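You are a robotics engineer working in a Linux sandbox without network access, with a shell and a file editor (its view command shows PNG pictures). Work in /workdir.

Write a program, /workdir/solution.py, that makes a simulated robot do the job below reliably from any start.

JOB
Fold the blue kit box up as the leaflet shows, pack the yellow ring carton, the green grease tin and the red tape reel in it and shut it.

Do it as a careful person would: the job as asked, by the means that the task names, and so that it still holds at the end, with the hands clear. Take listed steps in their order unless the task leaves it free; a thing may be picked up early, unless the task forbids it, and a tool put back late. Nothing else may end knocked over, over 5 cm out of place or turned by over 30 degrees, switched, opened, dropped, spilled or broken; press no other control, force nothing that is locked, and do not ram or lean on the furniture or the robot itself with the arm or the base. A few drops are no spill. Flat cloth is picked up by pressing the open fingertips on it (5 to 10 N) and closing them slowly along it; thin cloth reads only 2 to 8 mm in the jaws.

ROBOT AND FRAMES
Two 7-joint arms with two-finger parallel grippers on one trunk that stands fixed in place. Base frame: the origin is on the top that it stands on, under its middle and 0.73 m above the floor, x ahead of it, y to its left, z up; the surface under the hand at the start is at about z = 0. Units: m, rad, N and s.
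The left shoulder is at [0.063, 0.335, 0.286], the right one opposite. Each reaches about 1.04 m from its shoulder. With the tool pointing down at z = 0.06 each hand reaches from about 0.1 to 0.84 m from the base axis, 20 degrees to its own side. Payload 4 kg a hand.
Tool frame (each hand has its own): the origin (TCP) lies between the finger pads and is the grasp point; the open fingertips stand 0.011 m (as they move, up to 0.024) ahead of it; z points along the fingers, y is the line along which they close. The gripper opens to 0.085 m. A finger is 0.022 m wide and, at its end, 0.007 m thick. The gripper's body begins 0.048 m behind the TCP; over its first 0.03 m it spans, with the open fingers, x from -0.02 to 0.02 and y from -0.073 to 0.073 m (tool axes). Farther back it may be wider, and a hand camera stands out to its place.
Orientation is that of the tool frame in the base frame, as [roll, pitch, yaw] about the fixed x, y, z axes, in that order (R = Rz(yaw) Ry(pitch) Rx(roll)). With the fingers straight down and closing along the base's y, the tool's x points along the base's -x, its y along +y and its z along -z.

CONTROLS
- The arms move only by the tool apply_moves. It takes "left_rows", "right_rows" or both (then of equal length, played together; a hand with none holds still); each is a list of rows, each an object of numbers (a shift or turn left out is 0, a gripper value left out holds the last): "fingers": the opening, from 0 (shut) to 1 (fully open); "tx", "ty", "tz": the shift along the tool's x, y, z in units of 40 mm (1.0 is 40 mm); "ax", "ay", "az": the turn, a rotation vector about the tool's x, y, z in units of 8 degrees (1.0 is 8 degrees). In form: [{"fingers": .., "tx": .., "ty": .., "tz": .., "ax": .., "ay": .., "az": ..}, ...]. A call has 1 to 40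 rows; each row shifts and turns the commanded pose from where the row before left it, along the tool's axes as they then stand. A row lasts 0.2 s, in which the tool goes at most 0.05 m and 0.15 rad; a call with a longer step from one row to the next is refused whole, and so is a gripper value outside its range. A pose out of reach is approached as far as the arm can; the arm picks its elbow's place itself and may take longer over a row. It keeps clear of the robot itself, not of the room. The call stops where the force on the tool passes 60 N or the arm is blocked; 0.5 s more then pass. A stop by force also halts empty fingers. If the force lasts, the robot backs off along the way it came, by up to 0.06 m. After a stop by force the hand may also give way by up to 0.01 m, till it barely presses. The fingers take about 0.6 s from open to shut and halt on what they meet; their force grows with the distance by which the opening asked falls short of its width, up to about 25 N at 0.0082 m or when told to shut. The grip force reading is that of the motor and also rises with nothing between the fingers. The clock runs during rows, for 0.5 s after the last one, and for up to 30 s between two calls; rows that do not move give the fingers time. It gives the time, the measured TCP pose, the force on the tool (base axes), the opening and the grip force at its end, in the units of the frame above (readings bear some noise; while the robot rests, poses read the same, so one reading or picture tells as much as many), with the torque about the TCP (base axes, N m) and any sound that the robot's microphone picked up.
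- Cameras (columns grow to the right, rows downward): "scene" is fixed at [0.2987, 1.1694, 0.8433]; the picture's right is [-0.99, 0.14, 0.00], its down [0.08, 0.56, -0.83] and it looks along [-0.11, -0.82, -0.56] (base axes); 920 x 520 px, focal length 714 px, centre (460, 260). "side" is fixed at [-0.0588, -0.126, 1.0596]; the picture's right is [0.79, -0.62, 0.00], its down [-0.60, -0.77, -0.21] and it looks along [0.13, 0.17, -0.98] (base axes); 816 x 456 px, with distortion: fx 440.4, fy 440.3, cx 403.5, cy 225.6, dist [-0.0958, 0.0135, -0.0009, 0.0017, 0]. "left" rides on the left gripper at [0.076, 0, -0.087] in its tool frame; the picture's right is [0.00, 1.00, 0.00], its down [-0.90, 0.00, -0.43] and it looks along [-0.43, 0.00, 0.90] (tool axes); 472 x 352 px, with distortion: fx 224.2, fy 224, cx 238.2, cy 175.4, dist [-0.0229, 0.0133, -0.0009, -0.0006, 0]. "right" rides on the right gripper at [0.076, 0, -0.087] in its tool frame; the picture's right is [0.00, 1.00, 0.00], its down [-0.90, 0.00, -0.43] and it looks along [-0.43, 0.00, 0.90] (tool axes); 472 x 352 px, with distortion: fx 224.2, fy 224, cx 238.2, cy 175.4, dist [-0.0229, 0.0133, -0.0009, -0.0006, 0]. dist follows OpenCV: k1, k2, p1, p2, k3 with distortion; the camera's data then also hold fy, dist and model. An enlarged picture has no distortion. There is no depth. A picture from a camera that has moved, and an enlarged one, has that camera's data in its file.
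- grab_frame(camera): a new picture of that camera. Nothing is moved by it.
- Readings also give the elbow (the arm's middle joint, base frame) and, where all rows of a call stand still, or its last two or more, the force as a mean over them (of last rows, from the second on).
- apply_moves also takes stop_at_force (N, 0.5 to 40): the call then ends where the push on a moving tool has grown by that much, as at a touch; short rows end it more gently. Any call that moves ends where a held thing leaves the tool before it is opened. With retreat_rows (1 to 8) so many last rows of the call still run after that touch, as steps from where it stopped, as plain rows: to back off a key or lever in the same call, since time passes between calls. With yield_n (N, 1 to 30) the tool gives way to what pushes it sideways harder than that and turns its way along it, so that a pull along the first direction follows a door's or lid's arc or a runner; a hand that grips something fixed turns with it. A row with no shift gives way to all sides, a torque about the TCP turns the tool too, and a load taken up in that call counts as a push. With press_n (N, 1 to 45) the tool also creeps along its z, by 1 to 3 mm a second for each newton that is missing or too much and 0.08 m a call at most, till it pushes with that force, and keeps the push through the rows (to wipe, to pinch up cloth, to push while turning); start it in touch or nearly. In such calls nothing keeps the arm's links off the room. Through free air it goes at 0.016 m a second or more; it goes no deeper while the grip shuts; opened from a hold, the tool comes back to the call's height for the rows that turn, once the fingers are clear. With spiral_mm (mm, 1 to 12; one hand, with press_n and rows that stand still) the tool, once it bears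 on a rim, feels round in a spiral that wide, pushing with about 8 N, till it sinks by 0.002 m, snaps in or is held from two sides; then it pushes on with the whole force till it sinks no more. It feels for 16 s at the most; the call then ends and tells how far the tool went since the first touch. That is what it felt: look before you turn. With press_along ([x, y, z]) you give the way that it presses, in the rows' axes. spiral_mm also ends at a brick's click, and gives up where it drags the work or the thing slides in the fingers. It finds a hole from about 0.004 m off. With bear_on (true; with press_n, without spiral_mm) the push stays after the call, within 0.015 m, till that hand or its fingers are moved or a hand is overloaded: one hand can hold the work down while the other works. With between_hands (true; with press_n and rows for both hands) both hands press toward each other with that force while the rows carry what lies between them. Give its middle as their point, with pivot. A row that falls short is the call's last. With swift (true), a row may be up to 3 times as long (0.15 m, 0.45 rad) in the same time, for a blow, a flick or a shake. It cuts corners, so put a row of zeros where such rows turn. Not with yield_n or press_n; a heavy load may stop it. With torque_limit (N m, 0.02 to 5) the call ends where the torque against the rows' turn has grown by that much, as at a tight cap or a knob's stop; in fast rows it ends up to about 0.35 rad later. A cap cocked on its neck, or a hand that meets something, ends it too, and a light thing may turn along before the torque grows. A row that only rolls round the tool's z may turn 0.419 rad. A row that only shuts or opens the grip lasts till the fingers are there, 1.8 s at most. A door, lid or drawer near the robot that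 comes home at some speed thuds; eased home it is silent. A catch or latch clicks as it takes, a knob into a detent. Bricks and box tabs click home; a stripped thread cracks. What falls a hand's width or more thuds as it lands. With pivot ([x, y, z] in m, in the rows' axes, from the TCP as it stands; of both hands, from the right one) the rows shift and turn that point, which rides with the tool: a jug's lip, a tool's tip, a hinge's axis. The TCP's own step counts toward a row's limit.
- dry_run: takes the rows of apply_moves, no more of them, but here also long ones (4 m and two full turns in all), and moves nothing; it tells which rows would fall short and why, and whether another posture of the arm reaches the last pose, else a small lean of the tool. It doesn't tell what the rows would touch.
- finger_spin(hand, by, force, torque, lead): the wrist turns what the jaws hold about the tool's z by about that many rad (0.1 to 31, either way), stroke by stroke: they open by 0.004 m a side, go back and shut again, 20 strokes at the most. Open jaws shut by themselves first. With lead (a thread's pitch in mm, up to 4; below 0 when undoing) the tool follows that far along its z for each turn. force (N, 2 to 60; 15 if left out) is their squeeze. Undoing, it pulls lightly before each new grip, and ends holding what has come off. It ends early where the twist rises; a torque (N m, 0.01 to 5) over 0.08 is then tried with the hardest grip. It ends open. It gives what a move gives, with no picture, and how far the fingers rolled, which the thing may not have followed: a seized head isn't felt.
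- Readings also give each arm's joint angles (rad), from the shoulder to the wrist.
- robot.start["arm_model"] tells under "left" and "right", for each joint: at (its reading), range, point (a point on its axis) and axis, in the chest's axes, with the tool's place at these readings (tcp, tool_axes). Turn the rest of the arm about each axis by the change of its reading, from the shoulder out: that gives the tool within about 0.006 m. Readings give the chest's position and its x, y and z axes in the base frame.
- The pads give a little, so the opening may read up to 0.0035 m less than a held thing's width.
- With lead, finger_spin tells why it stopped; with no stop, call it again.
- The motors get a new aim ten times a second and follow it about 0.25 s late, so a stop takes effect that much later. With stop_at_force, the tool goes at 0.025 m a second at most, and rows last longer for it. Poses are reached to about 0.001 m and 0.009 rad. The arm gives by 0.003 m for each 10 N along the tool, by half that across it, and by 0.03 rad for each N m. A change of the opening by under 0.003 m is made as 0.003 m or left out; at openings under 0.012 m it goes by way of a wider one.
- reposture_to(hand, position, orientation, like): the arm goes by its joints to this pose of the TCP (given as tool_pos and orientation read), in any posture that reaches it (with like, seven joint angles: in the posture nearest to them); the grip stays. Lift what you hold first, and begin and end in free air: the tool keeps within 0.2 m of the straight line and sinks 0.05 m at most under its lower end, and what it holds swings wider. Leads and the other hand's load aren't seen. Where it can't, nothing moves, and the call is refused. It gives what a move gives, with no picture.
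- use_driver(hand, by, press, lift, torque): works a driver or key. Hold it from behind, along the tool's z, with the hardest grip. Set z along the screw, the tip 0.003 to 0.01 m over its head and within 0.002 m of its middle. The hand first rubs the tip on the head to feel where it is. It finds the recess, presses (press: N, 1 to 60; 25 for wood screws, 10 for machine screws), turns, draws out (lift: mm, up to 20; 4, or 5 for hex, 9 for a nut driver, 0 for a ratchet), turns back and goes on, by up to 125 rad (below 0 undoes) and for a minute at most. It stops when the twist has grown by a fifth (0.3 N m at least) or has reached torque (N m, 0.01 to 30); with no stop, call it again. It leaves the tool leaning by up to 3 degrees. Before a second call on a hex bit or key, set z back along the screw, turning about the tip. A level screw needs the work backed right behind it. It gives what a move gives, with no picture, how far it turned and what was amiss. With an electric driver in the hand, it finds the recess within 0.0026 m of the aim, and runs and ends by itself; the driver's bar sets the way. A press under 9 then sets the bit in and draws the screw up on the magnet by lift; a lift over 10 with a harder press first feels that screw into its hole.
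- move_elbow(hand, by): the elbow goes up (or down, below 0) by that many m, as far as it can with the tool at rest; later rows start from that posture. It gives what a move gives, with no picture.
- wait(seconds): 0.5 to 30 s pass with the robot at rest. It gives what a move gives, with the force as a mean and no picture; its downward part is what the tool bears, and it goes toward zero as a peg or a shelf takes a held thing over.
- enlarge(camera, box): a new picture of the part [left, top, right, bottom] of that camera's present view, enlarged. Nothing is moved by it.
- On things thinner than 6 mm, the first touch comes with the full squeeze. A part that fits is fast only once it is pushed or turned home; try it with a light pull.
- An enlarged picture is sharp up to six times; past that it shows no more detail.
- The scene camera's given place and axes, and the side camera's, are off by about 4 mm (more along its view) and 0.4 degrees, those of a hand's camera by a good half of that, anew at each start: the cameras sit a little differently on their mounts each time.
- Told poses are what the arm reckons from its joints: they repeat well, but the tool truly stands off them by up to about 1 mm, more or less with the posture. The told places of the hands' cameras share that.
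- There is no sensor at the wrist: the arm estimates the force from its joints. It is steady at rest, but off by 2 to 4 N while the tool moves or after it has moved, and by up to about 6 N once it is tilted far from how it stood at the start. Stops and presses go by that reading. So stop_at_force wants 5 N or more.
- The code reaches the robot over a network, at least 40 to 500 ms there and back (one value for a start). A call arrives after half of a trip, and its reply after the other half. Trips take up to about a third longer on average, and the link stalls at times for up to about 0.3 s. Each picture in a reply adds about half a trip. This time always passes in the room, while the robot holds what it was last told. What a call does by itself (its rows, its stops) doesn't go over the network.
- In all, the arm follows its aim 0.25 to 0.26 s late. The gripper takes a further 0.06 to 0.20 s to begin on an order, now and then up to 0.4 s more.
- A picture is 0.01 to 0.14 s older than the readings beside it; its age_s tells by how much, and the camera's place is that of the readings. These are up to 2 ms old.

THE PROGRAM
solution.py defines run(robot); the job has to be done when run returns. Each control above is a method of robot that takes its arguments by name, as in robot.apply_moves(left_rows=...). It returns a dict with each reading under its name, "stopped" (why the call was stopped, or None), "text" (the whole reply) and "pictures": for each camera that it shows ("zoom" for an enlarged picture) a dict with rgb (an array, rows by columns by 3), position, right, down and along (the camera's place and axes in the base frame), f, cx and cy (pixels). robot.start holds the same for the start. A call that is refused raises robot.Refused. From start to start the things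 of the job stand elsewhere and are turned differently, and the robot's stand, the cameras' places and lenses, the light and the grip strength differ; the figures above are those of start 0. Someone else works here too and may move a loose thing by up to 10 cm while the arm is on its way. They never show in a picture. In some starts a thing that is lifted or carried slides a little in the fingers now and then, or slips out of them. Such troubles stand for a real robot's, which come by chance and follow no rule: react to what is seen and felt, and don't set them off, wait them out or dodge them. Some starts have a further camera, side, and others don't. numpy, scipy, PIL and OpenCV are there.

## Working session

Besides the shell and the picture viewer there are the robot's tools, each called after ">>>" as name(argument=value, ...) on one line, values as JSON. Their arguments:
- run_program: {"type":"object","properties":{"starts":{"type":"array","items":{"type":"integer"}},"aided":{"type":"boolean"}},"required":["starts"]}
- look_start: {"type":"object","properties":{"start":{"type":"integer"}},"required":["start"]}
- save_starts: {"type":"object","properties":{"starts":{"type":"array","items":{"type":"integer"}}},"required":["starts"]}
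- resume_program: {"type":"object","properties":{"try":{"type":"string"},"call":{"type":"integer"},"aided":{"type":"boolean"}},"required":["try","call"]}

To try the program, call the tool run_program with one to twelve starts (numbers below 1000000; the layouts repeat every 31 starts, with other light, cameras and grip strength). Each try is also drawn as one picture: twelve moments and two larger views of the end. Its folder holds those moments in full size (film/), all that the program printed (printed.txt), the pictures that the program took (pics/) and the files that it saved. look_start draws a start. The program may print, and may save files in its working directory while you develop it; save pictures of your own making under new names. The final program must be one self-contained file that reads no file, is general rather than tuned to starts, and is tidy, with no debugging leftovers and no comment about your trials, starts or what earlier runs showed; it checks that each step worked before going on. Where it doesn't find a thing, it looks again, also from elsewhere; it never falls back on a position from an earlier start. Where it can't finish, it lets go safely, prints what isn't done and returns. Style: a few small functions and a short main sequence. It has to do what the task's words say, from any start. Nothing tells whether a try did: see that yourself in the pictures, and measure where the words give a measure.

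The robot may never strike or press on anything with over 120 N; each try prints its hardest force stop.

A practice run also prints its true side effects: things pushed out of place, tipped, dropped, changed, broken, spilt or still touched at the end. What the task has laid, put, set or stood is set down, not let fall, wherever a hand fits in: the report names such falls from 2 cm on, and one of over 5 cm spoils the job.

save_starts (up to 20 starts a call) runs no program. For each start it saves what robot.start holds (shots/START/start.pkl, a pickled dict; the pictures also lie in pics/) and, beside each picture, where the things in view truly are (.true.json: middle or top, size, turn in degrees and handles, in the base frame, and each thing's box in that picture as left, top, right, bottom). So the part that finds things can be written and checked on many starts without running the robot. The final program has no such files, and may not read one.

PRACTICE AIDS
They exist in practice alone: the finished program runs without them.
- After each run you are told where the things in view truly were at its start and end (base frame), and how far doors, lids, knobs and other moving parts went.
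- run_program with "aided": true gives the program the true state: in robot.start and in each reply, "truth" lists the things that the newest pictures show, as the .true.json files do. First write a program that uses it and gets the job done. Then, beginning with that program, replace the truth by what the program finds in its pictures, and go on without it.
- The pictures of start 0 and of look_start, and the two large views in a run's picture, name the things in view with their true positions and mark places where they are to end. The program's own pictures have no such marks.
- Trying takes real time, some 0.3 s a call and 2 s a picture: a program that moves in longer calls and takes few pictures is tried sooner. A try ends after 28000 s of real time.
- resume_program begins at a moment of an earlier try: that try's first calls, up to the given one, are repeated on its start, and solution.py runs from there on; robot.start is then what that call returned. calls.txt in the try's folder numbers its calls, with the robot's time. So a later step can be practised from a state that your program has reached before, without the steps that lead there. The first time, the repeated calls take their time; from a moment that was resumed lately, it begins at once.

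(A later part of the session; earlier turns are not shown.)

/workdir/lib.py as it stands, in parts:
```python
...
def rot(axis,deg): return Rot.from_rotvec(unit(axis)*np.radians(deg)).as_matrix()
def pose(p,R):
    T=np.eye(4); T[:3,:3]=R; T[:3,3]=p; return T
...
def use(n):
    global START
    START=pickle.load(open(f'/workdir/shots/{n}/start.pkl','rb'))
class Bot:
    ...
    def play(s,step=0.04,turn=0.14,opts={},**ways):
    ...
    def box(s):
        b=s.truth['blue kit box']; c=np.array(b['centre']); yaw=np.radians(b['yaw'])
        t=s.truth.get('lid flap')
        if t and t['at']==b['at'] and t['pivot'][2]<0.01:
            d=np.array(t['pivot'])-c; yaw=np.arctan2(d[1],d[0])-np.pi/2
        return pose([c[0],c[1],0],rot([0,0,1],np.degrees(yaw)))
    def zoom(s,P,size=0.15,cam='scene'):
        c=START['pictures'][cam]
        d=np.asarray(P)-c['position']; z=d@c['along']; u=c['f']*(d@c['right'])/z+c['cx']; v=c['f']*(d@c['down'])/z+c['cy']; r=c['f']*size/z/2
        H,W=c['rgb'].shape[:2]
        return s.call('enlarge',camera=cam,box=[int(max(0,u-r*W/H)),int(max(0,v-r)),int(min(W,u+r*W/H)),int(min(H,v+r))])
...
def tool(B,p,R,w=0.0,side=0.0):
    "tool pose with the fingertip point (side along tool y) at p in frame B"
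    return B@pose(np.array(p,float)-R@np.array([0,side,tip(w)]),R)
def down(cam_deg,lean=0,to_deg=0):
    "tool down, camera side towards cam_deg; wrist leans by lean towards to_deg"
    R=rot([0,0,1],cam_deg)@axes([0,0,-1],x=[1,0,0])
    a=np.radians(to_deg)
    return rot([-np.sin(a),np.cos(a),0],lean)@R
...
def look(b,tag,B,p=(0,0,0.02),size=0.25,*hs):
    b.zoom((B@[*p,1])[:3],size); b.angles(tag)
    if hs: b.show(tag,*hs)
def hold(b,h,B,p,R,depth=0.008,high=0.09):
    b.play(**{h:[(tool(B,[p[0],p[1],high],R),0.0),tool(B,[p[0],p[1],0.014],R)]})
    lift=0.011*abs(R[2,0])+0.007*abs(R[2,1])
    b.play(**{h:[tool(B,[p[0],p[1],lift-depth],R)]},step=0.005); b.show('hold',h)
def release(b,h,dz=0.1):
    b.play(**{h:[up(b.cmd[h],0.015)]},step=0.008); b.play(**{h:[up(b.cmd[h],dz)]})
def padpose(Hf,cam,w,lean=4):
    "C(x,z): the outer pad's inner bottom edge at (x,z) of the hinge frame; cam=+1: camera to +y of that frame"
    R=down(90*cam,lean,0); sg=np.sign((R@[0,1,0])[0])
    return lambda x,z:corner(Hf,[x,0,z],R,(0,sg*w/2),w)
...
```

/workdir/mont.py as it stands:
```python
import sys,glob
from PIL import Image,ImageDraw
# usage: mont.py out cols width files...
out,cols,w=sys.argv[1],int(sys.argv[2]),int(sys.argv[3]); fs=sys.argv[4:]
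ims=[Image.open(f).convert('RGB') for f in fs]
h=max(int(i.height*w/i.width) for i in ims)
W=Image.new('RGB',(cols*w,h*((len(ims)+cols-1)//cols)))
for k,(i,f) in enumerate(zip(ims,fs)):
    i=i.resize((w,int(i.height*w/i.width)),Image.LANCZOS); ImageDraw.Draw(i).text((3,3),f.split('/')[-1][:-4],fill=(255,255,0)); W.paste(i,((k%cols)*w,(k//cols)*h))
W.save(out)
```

```bash
cd /workdir; head -9 runs/018_start8/printed.txt | cut -c1-200; python mont.py v/m.png 4 440 $(ls runs/018_start8/pics/*_zoom.png | tail -11)
```

```text
cmd restored (42.9, (0.3301, 0.3004, 0.3), (0.2619, -0.0484, 0.0279)) (42.9, (0.33, 0.3002, 0.2999), (0.2619, -0.0482, 0.0279))
[5] hold right t=48.8 err(mm) [ 0.1  0.  16.8] rot 0.009 F [-3.2 -3.  47.1] w 0.0 g 14.6
[7] down left t=55.0 err(mm) [0.7 0.1 1.8] rot 0.005 F [ 0.3 -1.1  4.9] w 0.0596 g 0.6
[9] in angles {'left back ear': 0.6, 'left side': 2.5} box [0.255, 0.017, 0.001] -174.0 0
[9] in left t=57.3 err(mm) [13.4  1.6  2. ] rot 0.028 F [17.1  4.1  1.6] w 0.0644 g 10.1
[9] in right t=57.3 err(mm) [-4.7 -0.3 16.8] rot 0.011 F [-10.   -3.2  48.7] w 0.0 g 15.1
[11] arc angles {'left back ear': 0.6, 'left side': 32.7} box [0.254, 0.017, 0.001] -174.0 0
[11] arc left t=60.0 err(mm) [12.9  2.   3.3] rot 0.032 F [18.5  4.5  6.5] w 0.0647 g 10.9
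[11] arc right t=60.0 err(mm) [-5.  -0.2 16.8] rot 0.012 F [-10.3  -3.2  48.9] w 0.0 g 15.0
```

View /workdir/v/m.png

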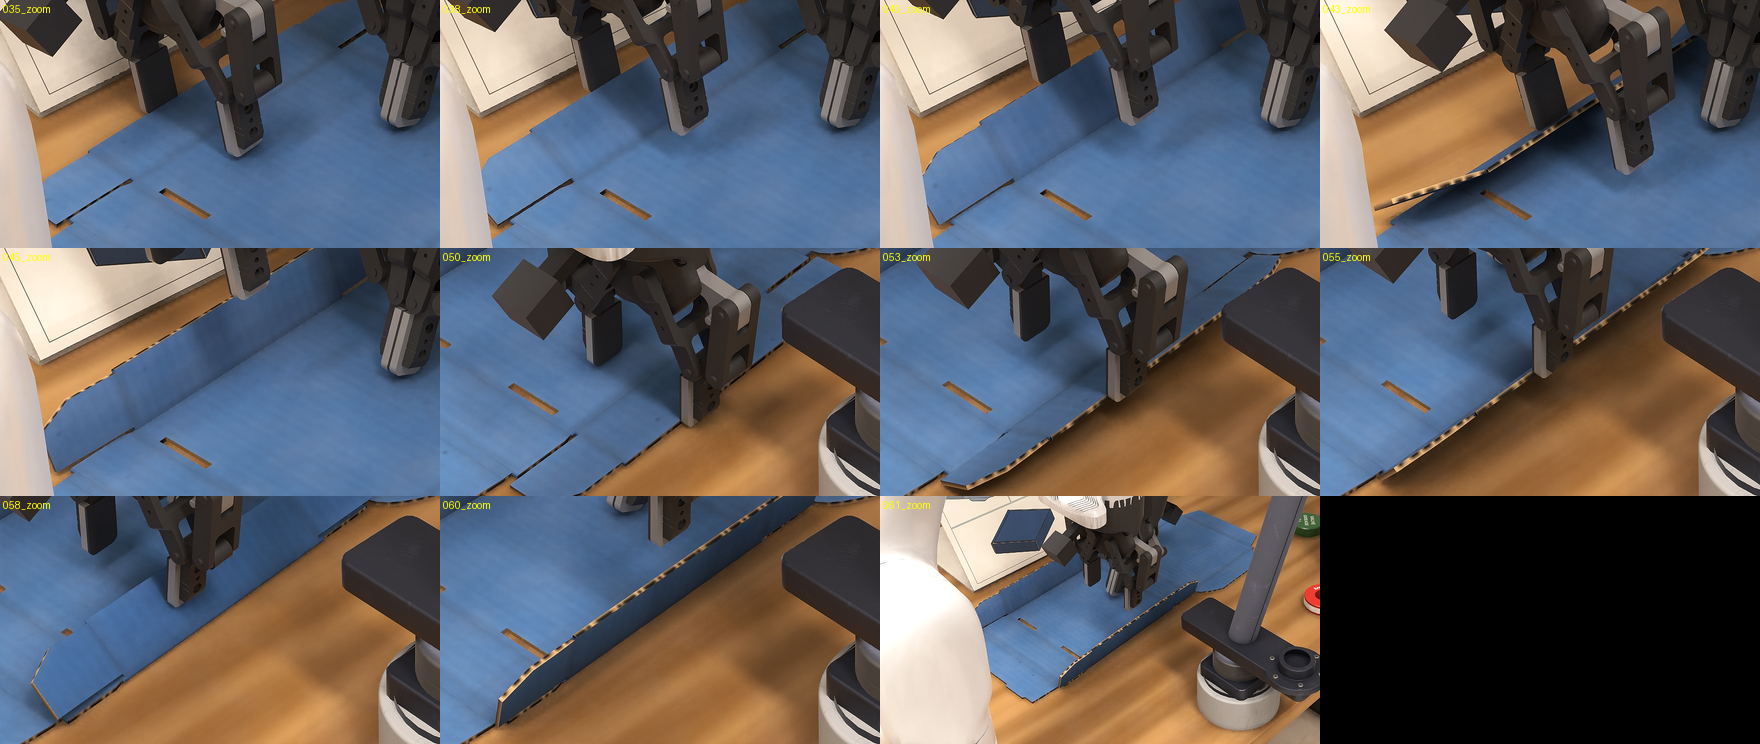

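```bash
cd /workdir; tail -4 runs/018_start8/calls.txt; cat >> lib.py <<'E'
def ear(b,h,B,sx,sy,cam_deg,top=160,r=0.030,z=0.016,side=85,dbg=False):
    "closed fingers sweep the ear at corner (sx,sy) inward"
    R=down(cam_deg); lean=(z+0.008)/np.tan(np.radians(side))
    H=np.array([sx*(0.0815+lean),sy*0.0783])
    def at(th,gap=0.0):
        t=np.radians(th); d=np.array([-sx*np.sin(t),sy*np.cos(t)]); n=np.array([sx*np.cos(t),sy*np.sin(t)])
        cs=[R[:2,0]*a*0.011+R[:2,1]*c*0.010 for a in(-1,1) for c in(-1,1)]
        s=max(c@n for c in cs)
        p=H+d*r+n*(0.0015+s+gap); return [p[0],p[1],z]
    p=at(0,0.012)
    b.play(**{h:[(tool(B,[p[0],p[1],0.07],R),0.0),tool(B,p,R)]})
    b.play(**{h:[tool(B,at(t),R) for t in range(0,91,15)]},step=0.012)
    if dbg: look(b,'90',B,(H[0],H[1],0.02),0.14,h)
    b.play(**{h:[tool(B,at(t),R) for t in np.linspace(100,top,7)]},step=0.012)
    look(b,'top',B,(H[0],H[1],0.02),0.14,h)
    p=at(top,0.012)
    b.play(**{h:[tool(B,p,R),tool(B,[p[0],p[1],0.07],R)]},step=0.012)
    look(b,'free',B,(H[0],H[1],0.02),0.14)
E
cat > exp/e12.py <<'E'
def run(robot):
    use(8)
    b=Bot(robot); b.zoom([0.25,0.0,0],0.3); B=b.box(); h='left'
    Hf=B@pose([0.0815,-0.025,0],rot([0,0,1],0)); C=padpose(Hf,-1,0.06,5); r=0.031
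    def at(th):
        t=np.radians(th); n=0.0015-0.004
        return C(r*np.cos(t)+n*np.sin(t),0.0015+r*np.sin(t)-n*np.cos(t))
    b.play(left=[C(0.025,0.06),C(0.025,0.03)])
    b.play(left=[at(a) for a in range(90,131,10)],step=0.006); look(b,130,Hf,(0,0,0.02),0.14,h)
    for a in (140,150,160,170,180):
        b.play(left=[at(a)],step=0.006); look(b,a,Hf,(0,0,0.02),0.14,h)
    b.play(left=[at(a) for a in range(170,89,-10)]+[C(0.015,r),C(0.015,0.08)],step=0.012); look(b,'free',Hf,(0,0,0.02),0.14)
    B=b.box()
    ear(b,'left',B,1,-1,270,dbg=True)
    ear(b,'left',B,-1,-1,270,side=75,dbg=True)
E
./mk exp/e12.py
```

```text
44 84.5 s enlarge
45 87.8 s apply_moves
46 88.2 s enlarge
47 88.6 s enlarge
```

>>> resume_program(try="018_start8", call=45, aided=true)

```text
start 8: the program ran to its end; ended at 125 s after 30 calls; force stops 0; side effects: kit box is still touched; picture: runs/019_start8/film.png
truly, at the start (base frame, m): blue kit box middle [0.214, 0.049, 0.002], turned -172.0 degrees; yellow ring carton middle [0.186, 0.325, 0.009], turned 36.0 degrees; blue kit box inside top [0.214, 0.047, 0.003], turned -172.0 degrees; green grease tin middle [0.176, -0.363, 0.009], turned 133.0 degrees; red tape reel middle [0.038, -0.222, 0.009], turned 64.0 degrees; leaflet middle [0.511, -0.101, 0.133], turned -90.0 degrees; blue kit box left lid wing middle [0.332, -0.137, 0.002], turned to 0.0 degrees (shut 90.0, open 0.0); blue kit box lid flap middle [0.253, -0.237, 0.002], turned to 0.0 degrees (shut 90.0, open 0.0); blue kit box lid middle [0.241, -0.147, 0.002], turned to 0.0 degrees (shut 90.0, open 0.0); blue kit box left front ear middle [0.3, 0.164, 0.002], turned to 0.0 degrees (shut 90.0, open 0.0); blue kit box left side middle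 [0.314, 0.063, 0.002], turned to 0.0 degrees (shut 90.0, open 0.0); blue kit box left back ear middle [0.327, -0.037, 0.002], turned to 0.0 degrees (shut 90.0, open 0.0); blue kit box front wall middle [0.2, 0.149, 0.002], turned to -0.0 degrees (shut 90.0, open 0.0); blue kit box wall top middle [0.197, 0.172, 0.002], turned to 0.0 degrees (shut 90.0, open 0.0); blue kit box inner wall middle [0.194, 0.194, 0.002], turned to 0.0 degrees (shut 90.0, open 0.0); blue kit box right lid wing middle [0.15, -0.162, 0.002], turned to 0.0 degrees (shut 90.0, open 0.0)
truly, at the end (base frame, m): blue kit box middle [0.256, 0.013, 0.001], turned -172.0 degrees; yellow ring carton middle [0.186, 0.325, 0.009], turned 36.0 degrees; blue kit box inside top [0.257, 0.011, 0.003], turned -172.0 degrees; green grease tin middle [0.176, -0.363, 0.009], turned 133.0 degrees; red tape reel middle [0.038, -0.222, 0.009], turned 64.0 degrees; blue kit box back wall middle [0.271, -0.088, 0.002], turned to 0.7 degrees (shut 90.0, open 0.0); blue kit box left front ear middle [0.312, 0.101, 0.029], turned to 86.4 degrees (shut 90.0, open 0.0); blue kit box right side middle [0.176, 0.001, 0.021], turned to 92.4 degrees (shut 90.0, open 0.0); blue kit box left back ear middle [0.361, -0.074, 0.018], turned to -4.7 degrees (shut 90.0, open 0.0); blue kit box right back ear middle [0.176, -0.095, 0.021], turned to -40.1 degrees (shut 90.0, open 0.0); blue kit box left side middle [0.345, 0.026, 0.019], turned to 64.8 degrees (shut 90.0, open 0.0); blue kit box front wall middle [0.242, 0.113, 0.002], turned to 0.1 degrees (shut 90.0, open 0.0); blue kit box wall top middle [0.238, 0.136, 0.002], turned to -0.1 degrees (shut 90.0, open 0.0); blue kit box lid middle [0.285, -0.183, 0.002],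 turned to -0.7 degrees (shut 90.0, open 0.0); blue kit box inner wall middle [0.235, 0.158, 0.002], turned to 0.9 degrees (shut 90.0, open 0.0); blue kit box left lid wing middle [0.376, -0.172, 0.002], turned to 0.0 degrees (shut 90.0, open 0.0)
truly, parts that move: blue kit box left lid wing turns from 90 (shut) to 0 (open) degrees: 0 at the start, 0 to 0 on the way, 0 at the end; blue kit box lid flap turns from 90 (shut) to 0 (open) degrees: 0 at the start, 0 to 0 on the way, 0 at the end; blue kit box lid turns from 90 (shut) to 0 (open) degrees: 0 at the start, -0.7 to 0 on the way, -0.7 at the end; blue kit box left front ear turns from 90 (shut) to 0 (open) degrees: 0 at the start, -14.6 to 164.6 on the way, 86.4 at the end; blue kit box left side turns from 90 (shut) to 0 (open) degrees: 0 at the start, 0 to 141.9 on the way, 64.8 at the end; blue kit box left back ear turns from 90 (shut) to 0 (open) degrees: 0 at the start, -14.5 to 0.6 on the way, -4.7 at the end; blue kit box front wall turns from 90 (shut) to 0 (open) degrees: -0 at the start, -0.1 to 0.3 on the way, 0.1 at the end; blue kit box wall top turns from 90 (shut) to 0 (open) degrees: 0 at the start, -0.1 to 0 on the way, -0.1 at the end
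 back ear': -4.7, 'left side': 74.7, 'right front ear': -75.2, 'lid': -0.6, 'left front ear': -4.8} box [0.261, 0.018, 0.001] -176.0 0
[12] 170 left t=98.5 err(mm) [-3.  -0.2  5.2] rot 0.018 F [-8.8 -1.9 15.3] w 0.0636 g 7.6
[14] 180 angles {'back wall': 0.6, 'right side': 160.7, 'right back ear': -78.7, 'left back ear': -4.7, 'left side': 74.7, 'right front ear': -78.7, 'lid': -0.6, 'left front ear': -4.8} box [0.261, 0.018, 0.001] -176.0 0
[14] 180 left t=100.0 err(mm) [-5.8 -0.7  6.7] rot 0.025 F [-14.1  -2.   19.1] w 0.0664 g 11.1
[16] free angles {'back wall': 0.6, 'right side': 92.4, 'right back ear': -40.2, 'left back ear': -4.7, 'left side': 74.7, 'right front ear': -40.2, 'lid': -0.6} box [0.261, 0.018, 0.001] -176.0 0
[19] 90 angles {'back wall': 0.7, 'right side': 137.5, 'right back ear': -40.1, 'left back ear': -4.7, 'left side': 74.7, 'right front ear': -1.2, 'lid': -0.7, 'inner wall': 0.9, 'left front ear': -4.7} box [0.261, 0.018, 0.001] -176.0 0
[19] 90 left t=109.8 err(mm) [-6.2  4.8  9.4] rot 0.025 F [-13.6   7.    8.5] w 0.0 g 20.4
[21] top angles {'back wall': 0.6, 'right side': 140.9, 'right back ear': -40.1, 'left back ear': -4.7, 'left side': 74.7, 'right front ear': -10.1, 'lid': -0.6, 'inner wall': 0.9, 'left front ear': -4.7} box [0.257, 0.01, 0.001] -172.0 0
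[21] top left t=112.4 err(mm) [-3.8 19.9  9.7] rot 0.061 F [-1.9 28.4 17.9] w 0.0 g 15.5
[23] free angles {'back wall': 0.6, 'right side': 92.4, 'right back ear': -40.1, 'left back ear': -4.7, 'left side': 74.7, 'right front ear': -20.7, 'lid': -0.6, 'inner wall': 0.9, 'left front ear': -4.7} box [0.257, 0.01, 0.001] -172.0 0
[26] 90 angles {'back wall': 0.7, 'right side': 92.4, 'right back ear': -40.1, 'left back ear': -4.7, 'left side': 87.9, 'right front ear': -20.7, 'lid': -0.7, 'inner wall': 0.9, 'left front ear': 87.9} box [0.256, 0.012, 0.001] -172.0 0
[26] 90 left t=119.6 err(mm) [ 0.5 -0.4  7.6] rot 0.007 F [0.1 1.2 1.6] w 0.0 g 20.4
[28] top angles {'back wall': 0.7, 'right side': 92.4, 'right back ear': -40.1, 'left back ear': -4.7, 'left side': 64.8, 'right front ear': -20.7, 'lid': -0.7, 'inner wall': 0.9, 'left front ear': 164.2} box [0.256, 0.012, 0.001] -172.0 0
[28] top left t=122.3 err(mm) [ 0.7 -1.1  7.8] rot 0.005 F [-1.3 -1.4  0.7] w 0.0 g 20.6
[30] free angles {'back wall': 0.7, 'right side': 92.4, 'right back ear': -40.1, 'left back ear': -4.7, 'left side': 64.8, 'lid': -0.7, 'inner wall': 0.9, 'left front ear': 86.4} box [0.256, 0.013, 0.001] -172.0 0
```

```bash
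cd /workdir; head -12 runs/019_start8/printed.txt | cut -c1-230; python mont.py v/m.png 4 440 $(ls runs/019_start8/pics/*_zoom.png | tail -12)
```

```text
cmd restored (87.8, (0.1839, 0.0351, 0.1016), (0.2649, -0.0367, 0.0281)) (87.8, (0.1837, 0.035, 0.1018), (0.2648, -0.0364, 0.0281))
[4] 130 angles {'back wall': 0.6, 'right side': 133.0, 'right back ear': -0.7, 'left back ear': -4.7, 'left side': 74.7, 'right front ear': -0.5, 'lid': -0.6, 'left front ear': -4.8} box [0.261, 0.018, 0.001] -176.0 0
[4] 130 left t=92.1 err(mm) [ 0.2 -0.1  0.3] rot 0.003 F [-2.4 -1.1  4.4] w 0.0613 g 1.3
[6] 140 angles {'back wall': 0.6, 'right side': 137.5, 'right back ear': -5.9, 'left back ear': -4.7, 'left side': 74.7, 'right front ear': -5.9, 'lid': -0.6, 'left front ear': -4.8} box [0.261, 0.018, 0.001] -176.0 0
[6] 140 left t=93.5 err(mm) [-1.2 -0.3  2.5] rot 0.009 F [-4.8 -0.4  8.6] w 0.0619 g 3.2
[8] 150 angles {'back wall': 0.6, 'right side': 142.6, 'right back ear': -17.0, 'left back ear': -4.7, 'left side': 74.7, 'right front ear': -17.0, 'lid': -0.6, 'left front ear': -4.8} box [0.261, 0.018, 0.001] -176.0 0
[8] 150 left t=95.1 err(mm) [-1.6 -0.2  4.8] rot 0.014 F [-6.8 -1.5 15.8] w 0.0627 g 5.7
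[10] 160 angles {'back wall': 0.6, 'right side': 150.7, 'right back ear': -42.1, 'left back ear': -4.7, 'left side': 74.7, 'right front ear': -42.2, 'lid': -0.6, 'left front ear': -4.8} box [0.261, 0.018, 0.001] -176.0 0
[10] 160 left t=97.1 err(mm) [-2.9 -0.4  5.4] rot 0.019 F [-10.7  -0.3  18.8] w 0.0636 g 8.3
[12] 170 angles {'back wall': 0.6, 'right side': 159.8, 'right back ear': -75.2, 'left back ear': -4.7, 'left side': 74.7, 'right front ear': -75.2, 'lid': -0.6, 'left front ear': -4.8} box [0.261, 0.018, 0.001] -176.0 0
[12] 170 left t=98.5 err(mm) [-3.  -0.2  5.2] rot 0.018 F [-8.8 -1.9 15.3] w 0.0636 g 7.6
[14] 180 angles {'back wall': 0.6, 'right side': 160.7, 'right back ear': -78.7, 'left back ear': -4.7, 'left side': 74.7, 'right front ear': -78.7, 'lid': -0.6, 'left front ear': -4.8} box [0.261, 0.018, 0.001] -176.0 0
```

View /workdir/v/m.png

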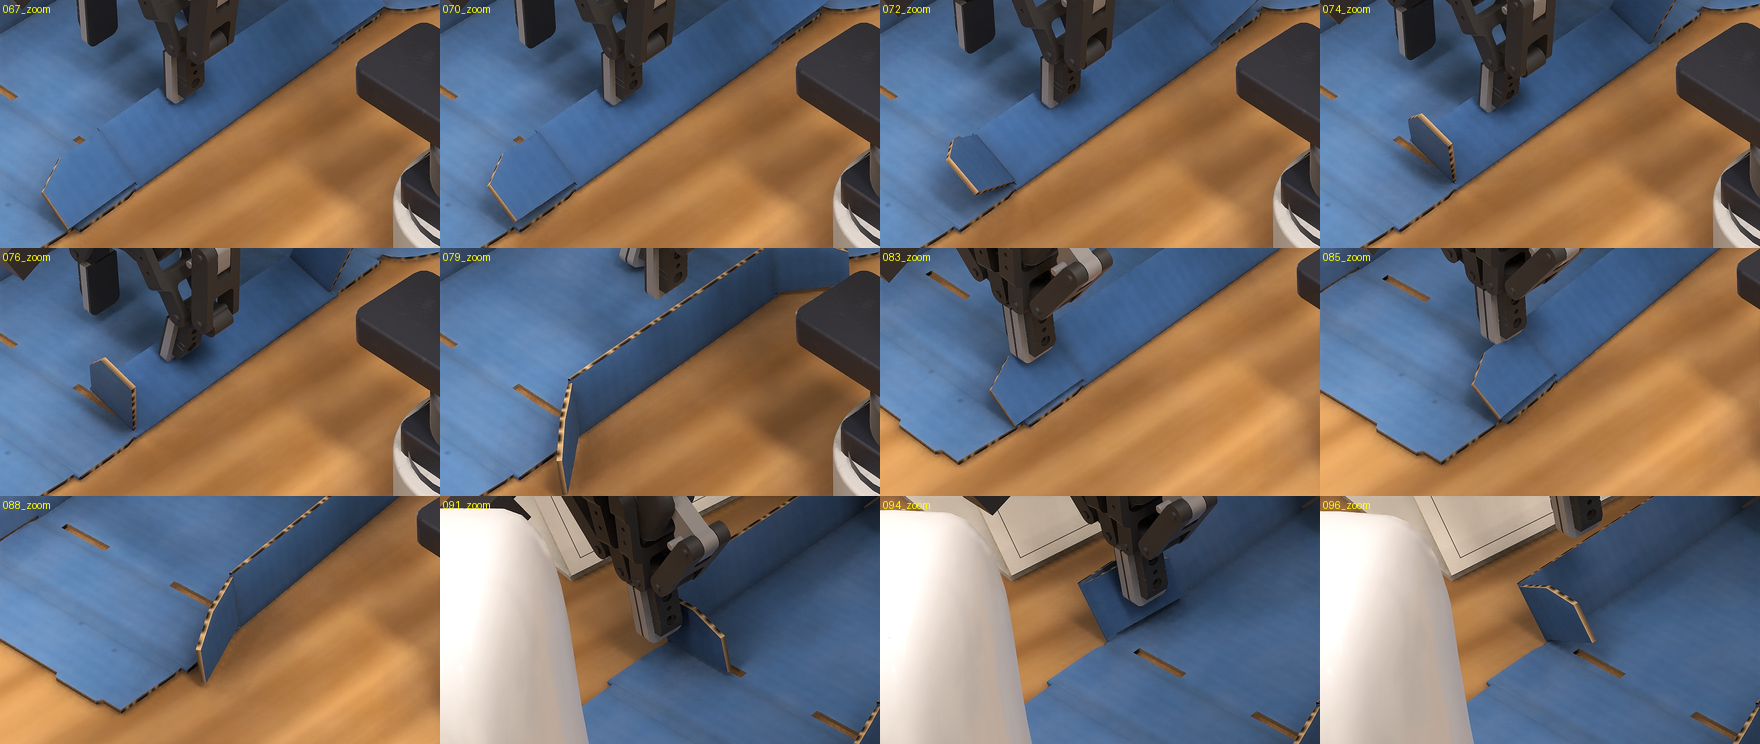

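```bash
cd /workdir; python - <<'E'
s=open('lib.py').read()
s=s[:s.index('def ear(')]
s+='''def ear(b,h,B,sx,sy,R,top=168,r=0.032,z=0.012,side=74,dbg=False):
    "closed fingers sweep the ear at corner (sx,sy) inward"
    lean=z/np.tan(np.radians(side))
    H=np.array([sx*(0.0815+lean),sy*0.0783])
    def at(th,gap=0.0):
        t=np.radians(th); d=np.array([-sx*np.sin(t),sy*np.cos(t)]); n=np.array([sx*np.cos(t),sy*np.sin(t)])
        cs=[R[:2,0]*a*0.011+R[:2,1]*c*0.010 for a in(-1,1) for c in(-1,1)]
        s=max(c@n for c in cs)
        p=H+d*r+n*(0.0015+s+gap); return [p[0],p[1],z]
    p=at(0,0.018)
    b.play(**{h:[(tool(B,[p[0],p[1],0.075],R),0.0),tool(B,p,R)]})
    b.play(**{h:[tool(B,at(t),R) for t in range(0,91,15)]},step=0.012)
    if dbg: look(b,'90',B,(H[0],H[1],0.02),0.14,h)
    b.play(**{h:[tool(B,at(t),R) for t in np.linspace(100,top,7)]},step=0.012)
    look(b,'top',B,(H[0],H[1],0.02),0.14,h)
    p=at(top,0.012)
    b.play(**{h:[tool(B,p,R),tool(B,[p[0],p[1],0.075],R)]},step=0.012)
    look(b,'free',B,(H[0],H[1],0.02),0.14)
'''
open('lib.py','w').write(s)
E
cat > exp/e12.py <<'E'
def run(robot):
    use(8)
    b=Bot(robot); b.zoom([0.25,0.0,0],0.3); B=b.box(); h='left'
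    ear(b,'left',B,1,-1,down(270,12,150),dbg=True)
    ear(b,'left',B,-1,-1,down(270,5,180),dbg=True)
    release(b,'right',0.08)
    b.play(right=[tool(B,[0.02,0.15,0.09],down(90,10,180))])
    hold(b,'left',B,(0,-0.02),down(270,20,240),0.005)
    ear(b,'right',B,1,1,down(90,12,210))
    ear(b,'right',B,-1,1,down(90,5,180))
    release(b,'left',0.08)
    b.play(left=[tool(B,[0.0,-0.17,0.1],down(180,5,180))])
    look(b,'end',B,(0,0,0),0.3)
    hold(b,'right',b.box(),(0,0.03),down(90,20,90),0.012)
E
./mk exp/e12.py
```

```text
(no output)
```

>>> resume_program(try="018_start8", call=45, aided=true)

```text
start 8: the program ran to its end; ended at 144 s after 38 calls; force stops 1, the hardest at 60 N; side effects: kit box is still touched; picture: runs/020_start8/film.png
truly, at the start (base frame, m): blue kit box middle [0.214, 0.049, 0.002], turned -172.0 degrees; yellow ring carton middle [0.186, 0.325, 0.009], turned 36.0 degrees; blue kit box inside top [0.214, 0.047, 0.003], turned -172.0 degrees; green grease tin middle [0.176, -0.363, 0.009], turned 133.0 degrees; red tape reel middle [0.038, -0.222, 0.009], turned 64.0 degrees; leaflet middle [0.511, -0.101, 0.133], turned -90.0 degrees; blue kit box left lid wing middle [0.332, -0.137, 0.002], turned to 0.0 degrees (shut 90.0, open 0.0); blue kit box lid flap middle [0.253, -0.237, 0.002], turned to 0.0 degrees (shut 90.0, open 0.0); blue kit box lid middle [0.241, -0.147, 0.002], turned to 0.0 degrees (shut 90.0, open 0.0); blue kit box left front ear middle [0.3, 0.164, 0.002], turned to 0.0 degrees (shut 90.0, open 0.0); blue kit box left side middle [0.314, 0.063, 0.002], turned to 0.0 degrees (shut 90.0, open 0.0); blue kit box left back ear middle [0.327, -0.037, 0.002], turned to 0.0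 degrees (shut 90.0, open 0.0); blue kit box front wall middle [0.2, 0.149, 0.002], turned to -0.0 degrees (shut 90.0, open 0.0); blue kit box wall top middle [0.197, 0.172, 0.002], turned to 0.0 degrees (shut 90.0, open 0.0); blue kit box inner wall middle [0.194, 0.194, 0.002], turned to 0.0 degrees (shut 90.0, open 0.0); blue kit box right lid wing middle [0.15, -0.162, 0.002], turned to 0.0 degrees (shut 90.0, open 0.0)
truly, at the end (base frame, m): blue kit box middle [0.314, -0.004, 0.001], turned 175.0 degrees; yellow ring carton middle [0.186, 0.325, 0.009], turned 36.0 degrees; blue kit box inside top [0.314, -0.005, 0.003], turned 175.0 degrees; green grease tin middle [0.176, -0.363, 0.009], turned 133.0 degrees; red tape reel middle [0.038, -0.222, 0.009], turned 64.0 degrees; blue kit box back wall middle [0.306, -0.105, 0.001], turned to 0.2 degrees (shut 90.0, open 0.0); blue kit box right side middle [0.227, 0.004, 0.02], turned to 73.2 degrees (shut 90.0, open 0.0); blue kit box left side middle [0.403, -0.011, 0.02], turned to 67.7 degrees (shut 90.0, open 0.0); blue kit box right back ear middle [0.22, -0.097, 0.02], turned to 1.2 degrees (shut 90.0, open 0.0); blue kit box left back ear middle [0.396, -0.111, 0.019], turned to -4.9 degrees (shut 90.0, open 0.0); blue kit box right front ear middle [0.241, 0.104, 0.022], turned to 13.6 degrees (shut 90.0, open 0.0); blue kit box front wall middle [0.323, 0.097, 0.002], turned to 0.0 degrees (shut 90.0, open 0.0); blue kit box inner wall middle [0.326, 0.143, 0.002], turned to 1.3 degrees (shut 90.0, open 0.0); blue kit box wall top middle [0.324, 0.12, 0.002], turned to -0.3 degrees (shut 90.0, open 0.0); blue kit box lid middle [0.298, -0.2, 0.002], turned to -0.1 degrees (shut 90.0, open 0.0); blue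 kit box left front ear middle [0.413, 0.091, 0.019], turned to -4.7 degrees (shut 90.0, open 0.0)
truly, parts that move: blue kit box left lid wing turns from 90 (shut) to 0 (open) degrees: 0 at the start, 0 to 0 on the way, 0 at the end; blue kit box lid flap turns from 90 (shut) to 0 (open) degrees: 0 at the start, 0 to 0 on the way, 0 at the end; blue kit box lid turns from 90 (shut) to 0 (open) degrees: 0 at the start, -0.6 to 0 on the way, -0.1 at the end; blue kit box left front ear turns from 90 (shut) to 0 (open) degrees: 0 at the start, -4.8 to 0 on the way, -4.7 at the end; blue kit box left side turns from 90 (shut) to 0 (open) degrees: 0 at the start, 0 to 74.7 on the way, 67.7 at the end; blue kit box left back ear turns from 90 (shut) to 0 (open) degrees: 0 at the start, -4.9 to 0 on the way, -4.9 at the end; blue kit box front wall turns from 90 (shut) to 0 (open) degrees: -0 at the start, -7.9 to 0.2 on the way, 0 at the end; blue kit box wall top turns from 90 (shut) to 0 (open) degrees: 0 at the start, -0.3 to 6.1 on the way, -0.3 at the end
sured one
[8] free angles {'right side': 76.2, 'right back ear': -1.1, 'left back ear': -4.7, 'left side': 74.6, 'right front ear': 13.8, 'front wall': -1.6, 'wall top': 1.1, 'inner wall': 1.4} box [0.288, -0.005, 0.002] 178.0 0
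[11] 90 angles {'right side': 73.3, 'right back ear': -1.1, 'left back ear': -4.7, 'left side': 74.5, 'right front ear': 14.2, 'front wall': -1.5, 'wall top': 1.1, 'inner wall': 1.3, 'left front ear': -4.7} box [0.309, -0.007, 0.002] 172.0 0
[11] 90 left t=102.3 err(mm) [-0.7 -1.2  0.1] rot 0.006 F [ 2.  -1.8  0.7] w 0.0 g 19.7
[13] top angles {'right side': 73.3, 'right back ear': -1.1, 'left back ear': -4.7, 'left side': 74.5, 'right front ear': 14.2, 'front wall': -1.5, 'wall top': 1.1, 'inner wall': 1.3, 'left front ear': -4.7} box [0.309, -0.007, 0.002] 172.0 0
[13] top left t=104.9 err(mm) [-1.  -1.2  0.7] rot 0.007 F [-2.  -2.5  0. ] w 0.0 g 19.9
[15] free angles {'right side': 73.3, 'right back ear': -1.1, 'left back ear': -4.7, 'left side': 74.5, 'right front ear': 14.2, 'front wall': -1.5, 'wall top': 1.1, 'inner wall': 1.3, 'left front ear': -4.7} box [0.309, -0.007, 0.002] 172.0 0
[20] hold left t=115.3 err(mm) [-0.6 -0.5  6. ] rot 0.006 F [-0.4  0.8 16.4] w 0.0 g 15.1
[24] top angles {'right side': 73.2, 'right back ear': 1.2, 'left side': 74.5, 'right front ear': 13.6, 'inner wall': 1.3, 'left front ear': -4.7} box [0.316, -0.003, 0.002] 175.0 0
[24] top right t=121.6 err(mm) [ 1.2 -0.1  0.8] rot 0.005 F [ 1.9 -0.4  0.2] w 0.0 g 19.5
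[26] free angles {'right side': 73.2, 'right back ear': 1.2, 'left back ear': -4.7, 'left side': 74.5, 'right front ear': 13.6, 'inner wall': 1.3, 'left front ear': -4.7} box [0.316, -0.003, 0.002] 175.0 0
[30] top angles {'right side': 73.2, 'right back ear': 1.2, 'left back ear': -4.9, 'left side': 67.7, 'right front ear': 13.6, 'inner wall': 1.3, 'left front ear': -4.7} box [0.315, -0.004, 0.002] 175.0 0
[30] top right t=131.4 err(mm) [ 1.1 -0.2  1. ] rot 0.008 F [-1.   0.4  0.6] w 0.0 g 19.9
[32] free angles {'right side': 73.2, 'right back ear': 1.2, 'left back ear': -4.9, 'left side': 67.7, 'right front ear': 13.6, 'inner wall': 1.3, 'left front ear': -4.7} box [0.315, -0.004, 0.002] 175.0 0
[36] end angles {'right side': 73.2, 'right back ear': 1.2, 'left back ear': -4.9, 'left side': 67.7, 'right front ear': 13.6, 'inner wall': 1.3, 'left front ear': -4.7} box [0.314, -0.004, 0.002] 175.0 0
[38] hold right t=144.0 err(mm) [ 0.9 -0.2 13.6] rot 0.011 F [-4.9 -4.  32.1] w 0.0 g 14.6
```

```bash
cd /workdir; head -8 runs/020_start8/printed.txt | cut -c1-330; python mont.py v/m.png 3 560 $(ls runs/020_start8/pics/*_zoom.png | head -4) runs/020_start8/film/0[67]*; ls runs/020_start8/film
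```

```text
cmd restored (87.8, (0.1839, 0.0351, 0.1016), (0.2649, -0.0367, 0.0281)) (87.8, (0.1837, 0.035, 0.1018), (0.2648, -0.0364, 0.0281))
[4] 90 angles {'back wall': 1.9, 'right side': 106.0, 'right back ear': -0.6, 'left back ear': -4.7, 'left side': 74.7, 'right front ear': 30.6, 'front wall': -7.9, 'wall top': 6.1, 'inner wall': 0.8, 'left front ear': -4.8} box [0.267, 0.014, 0.004] -179.0 2
[4] 90 left t=92.5 err(mm) [-12.6  18.6   1.5] rot 0.047 F [-16.7  28.   14.4] w 0.0 g 19.1
[6] top angles {'back wall': 1.7, 'right side': 101.3, 'right back ear': -0.8, 'left back ear': -4.7, 'left side': 74.7, 'right front ear': 36.4, 'front wall': -6.4, 'wall top': 5.3, 'inner wall': 0.8} box [0.266, 0.005, 0.003] -177.0 1
[6] top left t=95.1 err(mm) [-20.5  29.2   4.6] rot 0.076 F [-15.1  37.1  17. ] w 0.0 g 19.8
  stopped: stopped in row 5 (right hand): the force on the tool passed its limit at 60 N (the readings are from after the stop); the commanded pose is now the measured one
[8] free angles {'right side': 76.2, 'right back ear': -1.1, 'left back ear': -4.7, 'left side': 74.6, 'right front ear': 13.8, 'front wall': -1.6, 'wall top': 1.1, 'inner wall': 1.4} box [0.288, -0.005, 0.002] 178.0 0
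[11] 90 angles {'right side': 73.3, 'right back ear': -1.1, 'left back ear': -4.7, 'left side': 74.5, 'right front ear': 14.2, 'front wall': -1.5, 'wall top': 1.1, 'inner wall': 1.3, 'left front ear': -4.7} box [0.309, -0.007, 0.002] 172.0 0
00_84s.png
01_90s.png
02_95s.png
03_95s.png
04_102s.png
05_108s.png
06_114s.png
07_122s.png
08_129s.png
09_129s.png
10_137s.png
11_144s.png
```

View /workdir/v/m.png

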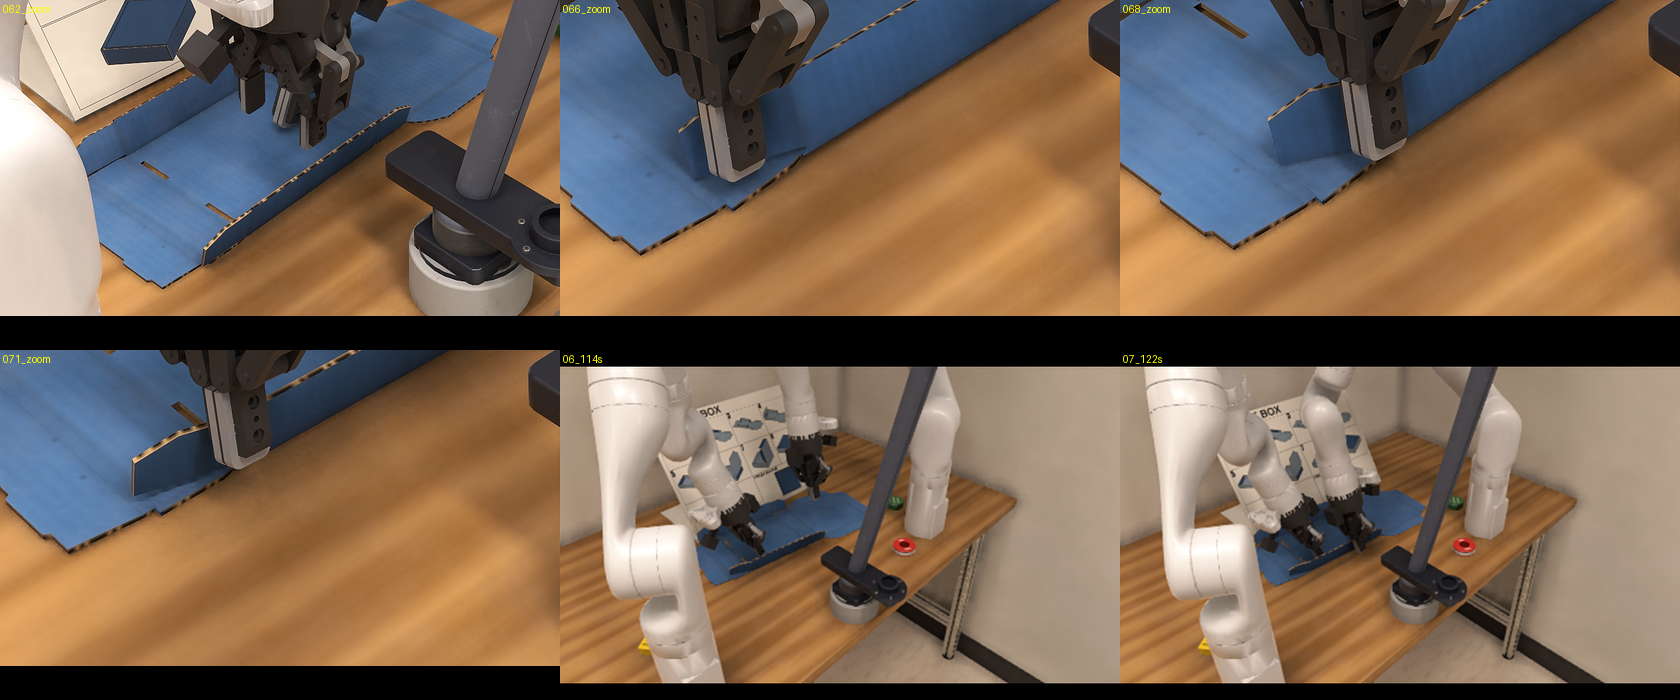

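```bash
cd /workdir; python - <<'E'
s=open('lib.py').read()
s=s.replace("top=168,r=0.032,z=0.012,side=74","top=168,r=0.034,z=0.010,side=78")
s+='''
def tilt(cam_deg,lx,ly):
    "tool down, wrist leaning by lx degrees toward +x and ly toward +y"
    return down(cam_deg,np.hypot(lx,ly),np.degrees(np.arctan2(ly,lx)))
'''
open('lib.py','w').write(s)
E
cat > exp/e12.py <<'E'
def run(robot):
    use(8)
    b=Bot(robot); b.zoom([0.25,0.0,0],0.3); B=b.box(); h='left'
    release(b,'right',0.01)
    hold(b,'right',B,(0,0.075),down(90,25,90),0.004,0.03)
    ear(b,'left',B,1,-1,tilt(270,6,12),dbg=True)
    ear(b,'left',B,-1,-1,tilt(270,-6,0),dbg=True)
    release(b,'right',0.08)
    b.play(right=[tool(B,[0.02,0.15,0.09],down(90,10,180))])
    hold(b,'left',B,(0,-0.04),down(270,20,240),0.004)
    ear(b,'right',B,1,1,tilt(90,6,-8))
    ear(b,'right',B,-1,1,tilt(90,-6,0))
    release(b,'left',0.08)
    b.play(left=[tool(B,[0.0,-0.17,0.1],down(180,5,180))])
    look(b,'end',B,(0,0,0),0.3)
    hold(b,'right',b.box(),(0,0.03),down(90,20,90),0.010)
E
./mk exp/e12.py
```

```text
(no output)
```

>>> resume_program(try="018_start8", call=45, aided=true)

```text
start 8: the program ran to its end; ended at 151 s after 42 calls; force stops 0; side effects: kit box is still touched; picture: runs/021_start8/film.png
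truly, at the start (base frame, m): blue kit box middle [0.214, 0.049, 0.002], turned -172.0 degrees; yellow ring carton middle [0.186, 0.325, 0.009], turned 36.0 degrees; blue kit box inside top [0.214, 0.047, 0.003], turned -172.0 degrees; green grease tin middle [0.176, -0.363, 0.009], turned 133.0 degrees; red tape reel middle [0.038, -0.222, 0.009], turned 64.0 degrees; leaflet middle [0.511, -0.101, 0.133], turned -90.0 degrees; blue kit box left lid wing middle [0.332, -0.137, 0.002], turned to 0.0 degrees (shut 90.0, open 0.0); blue kit box lid flap middle [0.253, -0.237, 0.002], turned to 0.0 degrees (shut 90.0, open 0.0); blue kit box lid middle [0.241, -0.147, 0.002], turned to 0.0 degrees (shut 90.0, open 0.0); blue kit box left front ear middle [0.3, 0.164, 0.002], turned to 0.0 degrees (shut 90.0, open 0.0); blue kit box left side middle [0.314, 0.063, 0.002], turned to 0.0 degrees (shut 90.0, open 0.0); blue kit box left back ear middle [0.327, -0.037, 0.002], turned to 0.0 degrees (shut 90.0, open 0.0); blue kit box front wall middle [0.2, 0.149, 0.002], turned to -0.0 degrees (shut 90.0, open 0.0); blue kit box wall top middle [0.197, 0.172, 0.002], turned to 0.0 degrees (shut 90.0, open 0.0); blue kit box inner wall middle [0.194, 0.194, 0.002], turned to 0.0 degrees (shut 90.0, open 0.0); blue kit box right lid wing middle [0.15, -0.162, 0.002], turned to 0.0 degrees (shut 90.0, open 0.0)
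truly, at the end (base frame, m): blue kit box middle [0.259, 0.018, 0.001], turned -176.0 degrees; yellow ring carton middle [0.186, 0.325, 0.009], turned 36.0 degrees; blue kit box inside top [0.259, 0.016, 0.003], turned -176.0 degrees; green grease tin middle [0.176, -0.363, 0.009], turned 133.0 degrees; red tape reel middle [0.038, -0.222, 0.009], turned 64.0 degrees; blue kit box back wall middle [0.265, -0.083, 0.001], turned to 0.2 degrees (shut 90.0, open 0.0); blue kit box left back ear middle [0.332, -0.056, 0.028], turned to 89.3 degrees (shut 90.0, open 0.0); blue kit box right back ear middle [0.195, -0.067, 0.028], turned to 85.7 degrees (shut 90.0, open 0.0); blue kit box left side middle [0.347, 0.024, 0.02], turned to 67.5 degrees (shut 90.0, open 0.0); blue kit box right side middle [0.169, 0.012, 0.019], turned to 65.6 degrees (shut 90.0, open 0.0); blue kit box inner wall middle [0.249, 0.164, 0.002], turned to -0.0 degrees (shut 90.0, open 0.0); blue kit box wall top middle [0.25, 0.142, 0.002], turned to -0.0 degrees (shut 90.0, open 0.0); blue kit box left front ear middle [0.32, 0.101, 0.029], turned to 88.8 degrees (shut 90.0, open 0.0); blue kit box right front ear middle [0.186, 0.093, 0.029], turned to 86.5 degrees (shut 90.0, open 0.0); blue kit box front wall middle [0.252, 0.119, 0.002], turned to 0.2 degrees (shut 90.0, open 0.0); blue kit box lid middle [0.272, -0.179, 0.002], turned to -0.1 degrees (shut 90.0, open 0.0)
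truly, parts that move: blue kit box left lid wing turns from 90 (shut) to 0 (open) degrees: 0 at the start, 0 to 0 on the way, 0 at the end; blue kit box lid flap turns from 90 (shut) to 0 (open) degrees: 0 at the start, 0 to 0 on the way, 0 at the end; blue kit box lid turns from 90 (shut) to 0 (open) degrees: 0 at the start, -0.6 to 0 on the way, -0.1 at the end; blue kit box left front ear turns from 90 (shut) to 0 (open) degrees: 0 at the start, -4.8 to 168.3 on the way, 88.8 at the end; blue kit box left side turns from 90 (shut) to 0 (open) degrees: 0 at the start, 0 to 82.1 on the way, 67.5 at the end; blue kit box left back ear turns from 90 (shut) to 0 (open) degrees: 0 at the start, -4.7 to 169.5 on the way, 89.3 at the end; blue kit box front wall turns from 90 (shut) to 0 (open) degrees: -0 at the start, -0 to 0.2 on the way, 0.2 at the end; blue kit box wall top turns from 90 (shut) to 0 (open) degrees: 0 at the start, 0 to 0 on the way, -0 at the end
0.2] rot 0.004 F [ 0.7 -0.9  2.6] w 0.0 g 20.1
[10] top angles {'right side': 68.4, 'right back ear': -0.6, 'left back ear': -4.7, 'left side': 74.7, 'right front ear': 165.0} box [0.259, 0.018, 0.001] -176.0 0
[10] top left t=100.0 err(mm) [ 0.2 -0.7 -0.5] rot 0.005 F [ 0.1 -0.7 -1. ] w 0.0 g 19.0
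[12] free angles {'right side': 66.1, 'right back ear': -0.6, 'left back ear': -4.7, 'left side': 74.7, 'right front ear': 86.6} box [0.259, 0.018, 0.001] -176.0 0
[15] 90 angles {'right side': 66.1, 'right back ear': -0.6, 'left back ear': -4.7, 'left side': 81.5, 'right front ear': 86.6, 'left front ear': 89.5} box [0.259, 0.018, 0.001] -176.0 0
[15] 90 left t=107.6 err(mm) [-0.4 -0.1 -0.1] rot 0.006 F [-0.4  1.6  1.1] w 0.0 g 14.3
[17] top angles {'right side': 66.1, 'right back ear': -0.6, 'left back ear': -4.7, 'left side': 69.0, 'right front ear': 86.6, 'left front ear': 168.0} box [0.259, 0.018, 0.001] -176.0 0
[17] top left t=110.2 err(mm) [-0.4 -0.1  0.1] rot 0.007 F [ 0.5 -1.9  1.1] w 0.0 g 20.0
[19] free angles {'right side': 66.1, 'right back ear': -0.6, 'left back ear': -4.7, 'left side': 67.5, 'right front ear': 86.6, 'left front ear': 88.8} box [0.259, 0.018, 0.001] -176.0 0
[24] hold left t=120.6 err(mm) [-0.  -0.7  5.3] rot 0.003 F [-1.2  0.4 17.5] w 0.0 g 14.8
[28] top angles {'right side': 68.5, 'right back ear': 164.1, 'left back ear': -4.7, 'left side': 67.5, 'right front ear': 86.6, 'left front ear': 88.8} box [0.259, 0.018, 0.002] -176.0 0
[28] top right t=127.5 err(mm) [0.2 0.9 0.4] rot 0.003 F [ 0.4  0.9 -0.4] w 0.0 g 20.2
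[30] free angles {'right side': 65.6, 'right back ear': 85.7, 'left back ear': -4.7, 'left side': 67.5, 'right front ear': 86.6, 'left front ear': 88.8} box [0.259, 0.018, 0.002] -176.0 0
[34] top angles {'right side': 65.6, 'right back ear': 85.7, 'left back ear': 169.3, 'left side': 69.1, 'right front ear': 86.5, 'left front ear': 88.8} box [0.259, 0.018, 0.002] -176.0 0
[34] top right t=137.5 err(mm) [-0.   0.1  0.5] rot 0.005 F [-0.9 -0.7  0.1] w 0.0 g 21.0
[36] free angles {'right side': 65.6, 'right back ear': 85.7, 'left back ear': 89.3, 'left side': 67.5, 'right front ear': 86.5, 'left front ear': 88.8} box [0.259, 0.018, 0.002] -176.0 0
[40] end angles {'right side': 65.6, 'right back ear': 85.7, 'left back ear': 89.3, 'left side': 67.5, 'right front ear': 86.5, 'left front ear': 88.8} box [0.259, 0.018, 0.002] -176.0 0
[42] hold right t=150.4 err(mm) [-0.2 -0.1 11.9] rot 0.005 F [-2.9 -5.6 30.7] w 0.0 g 14.9
```

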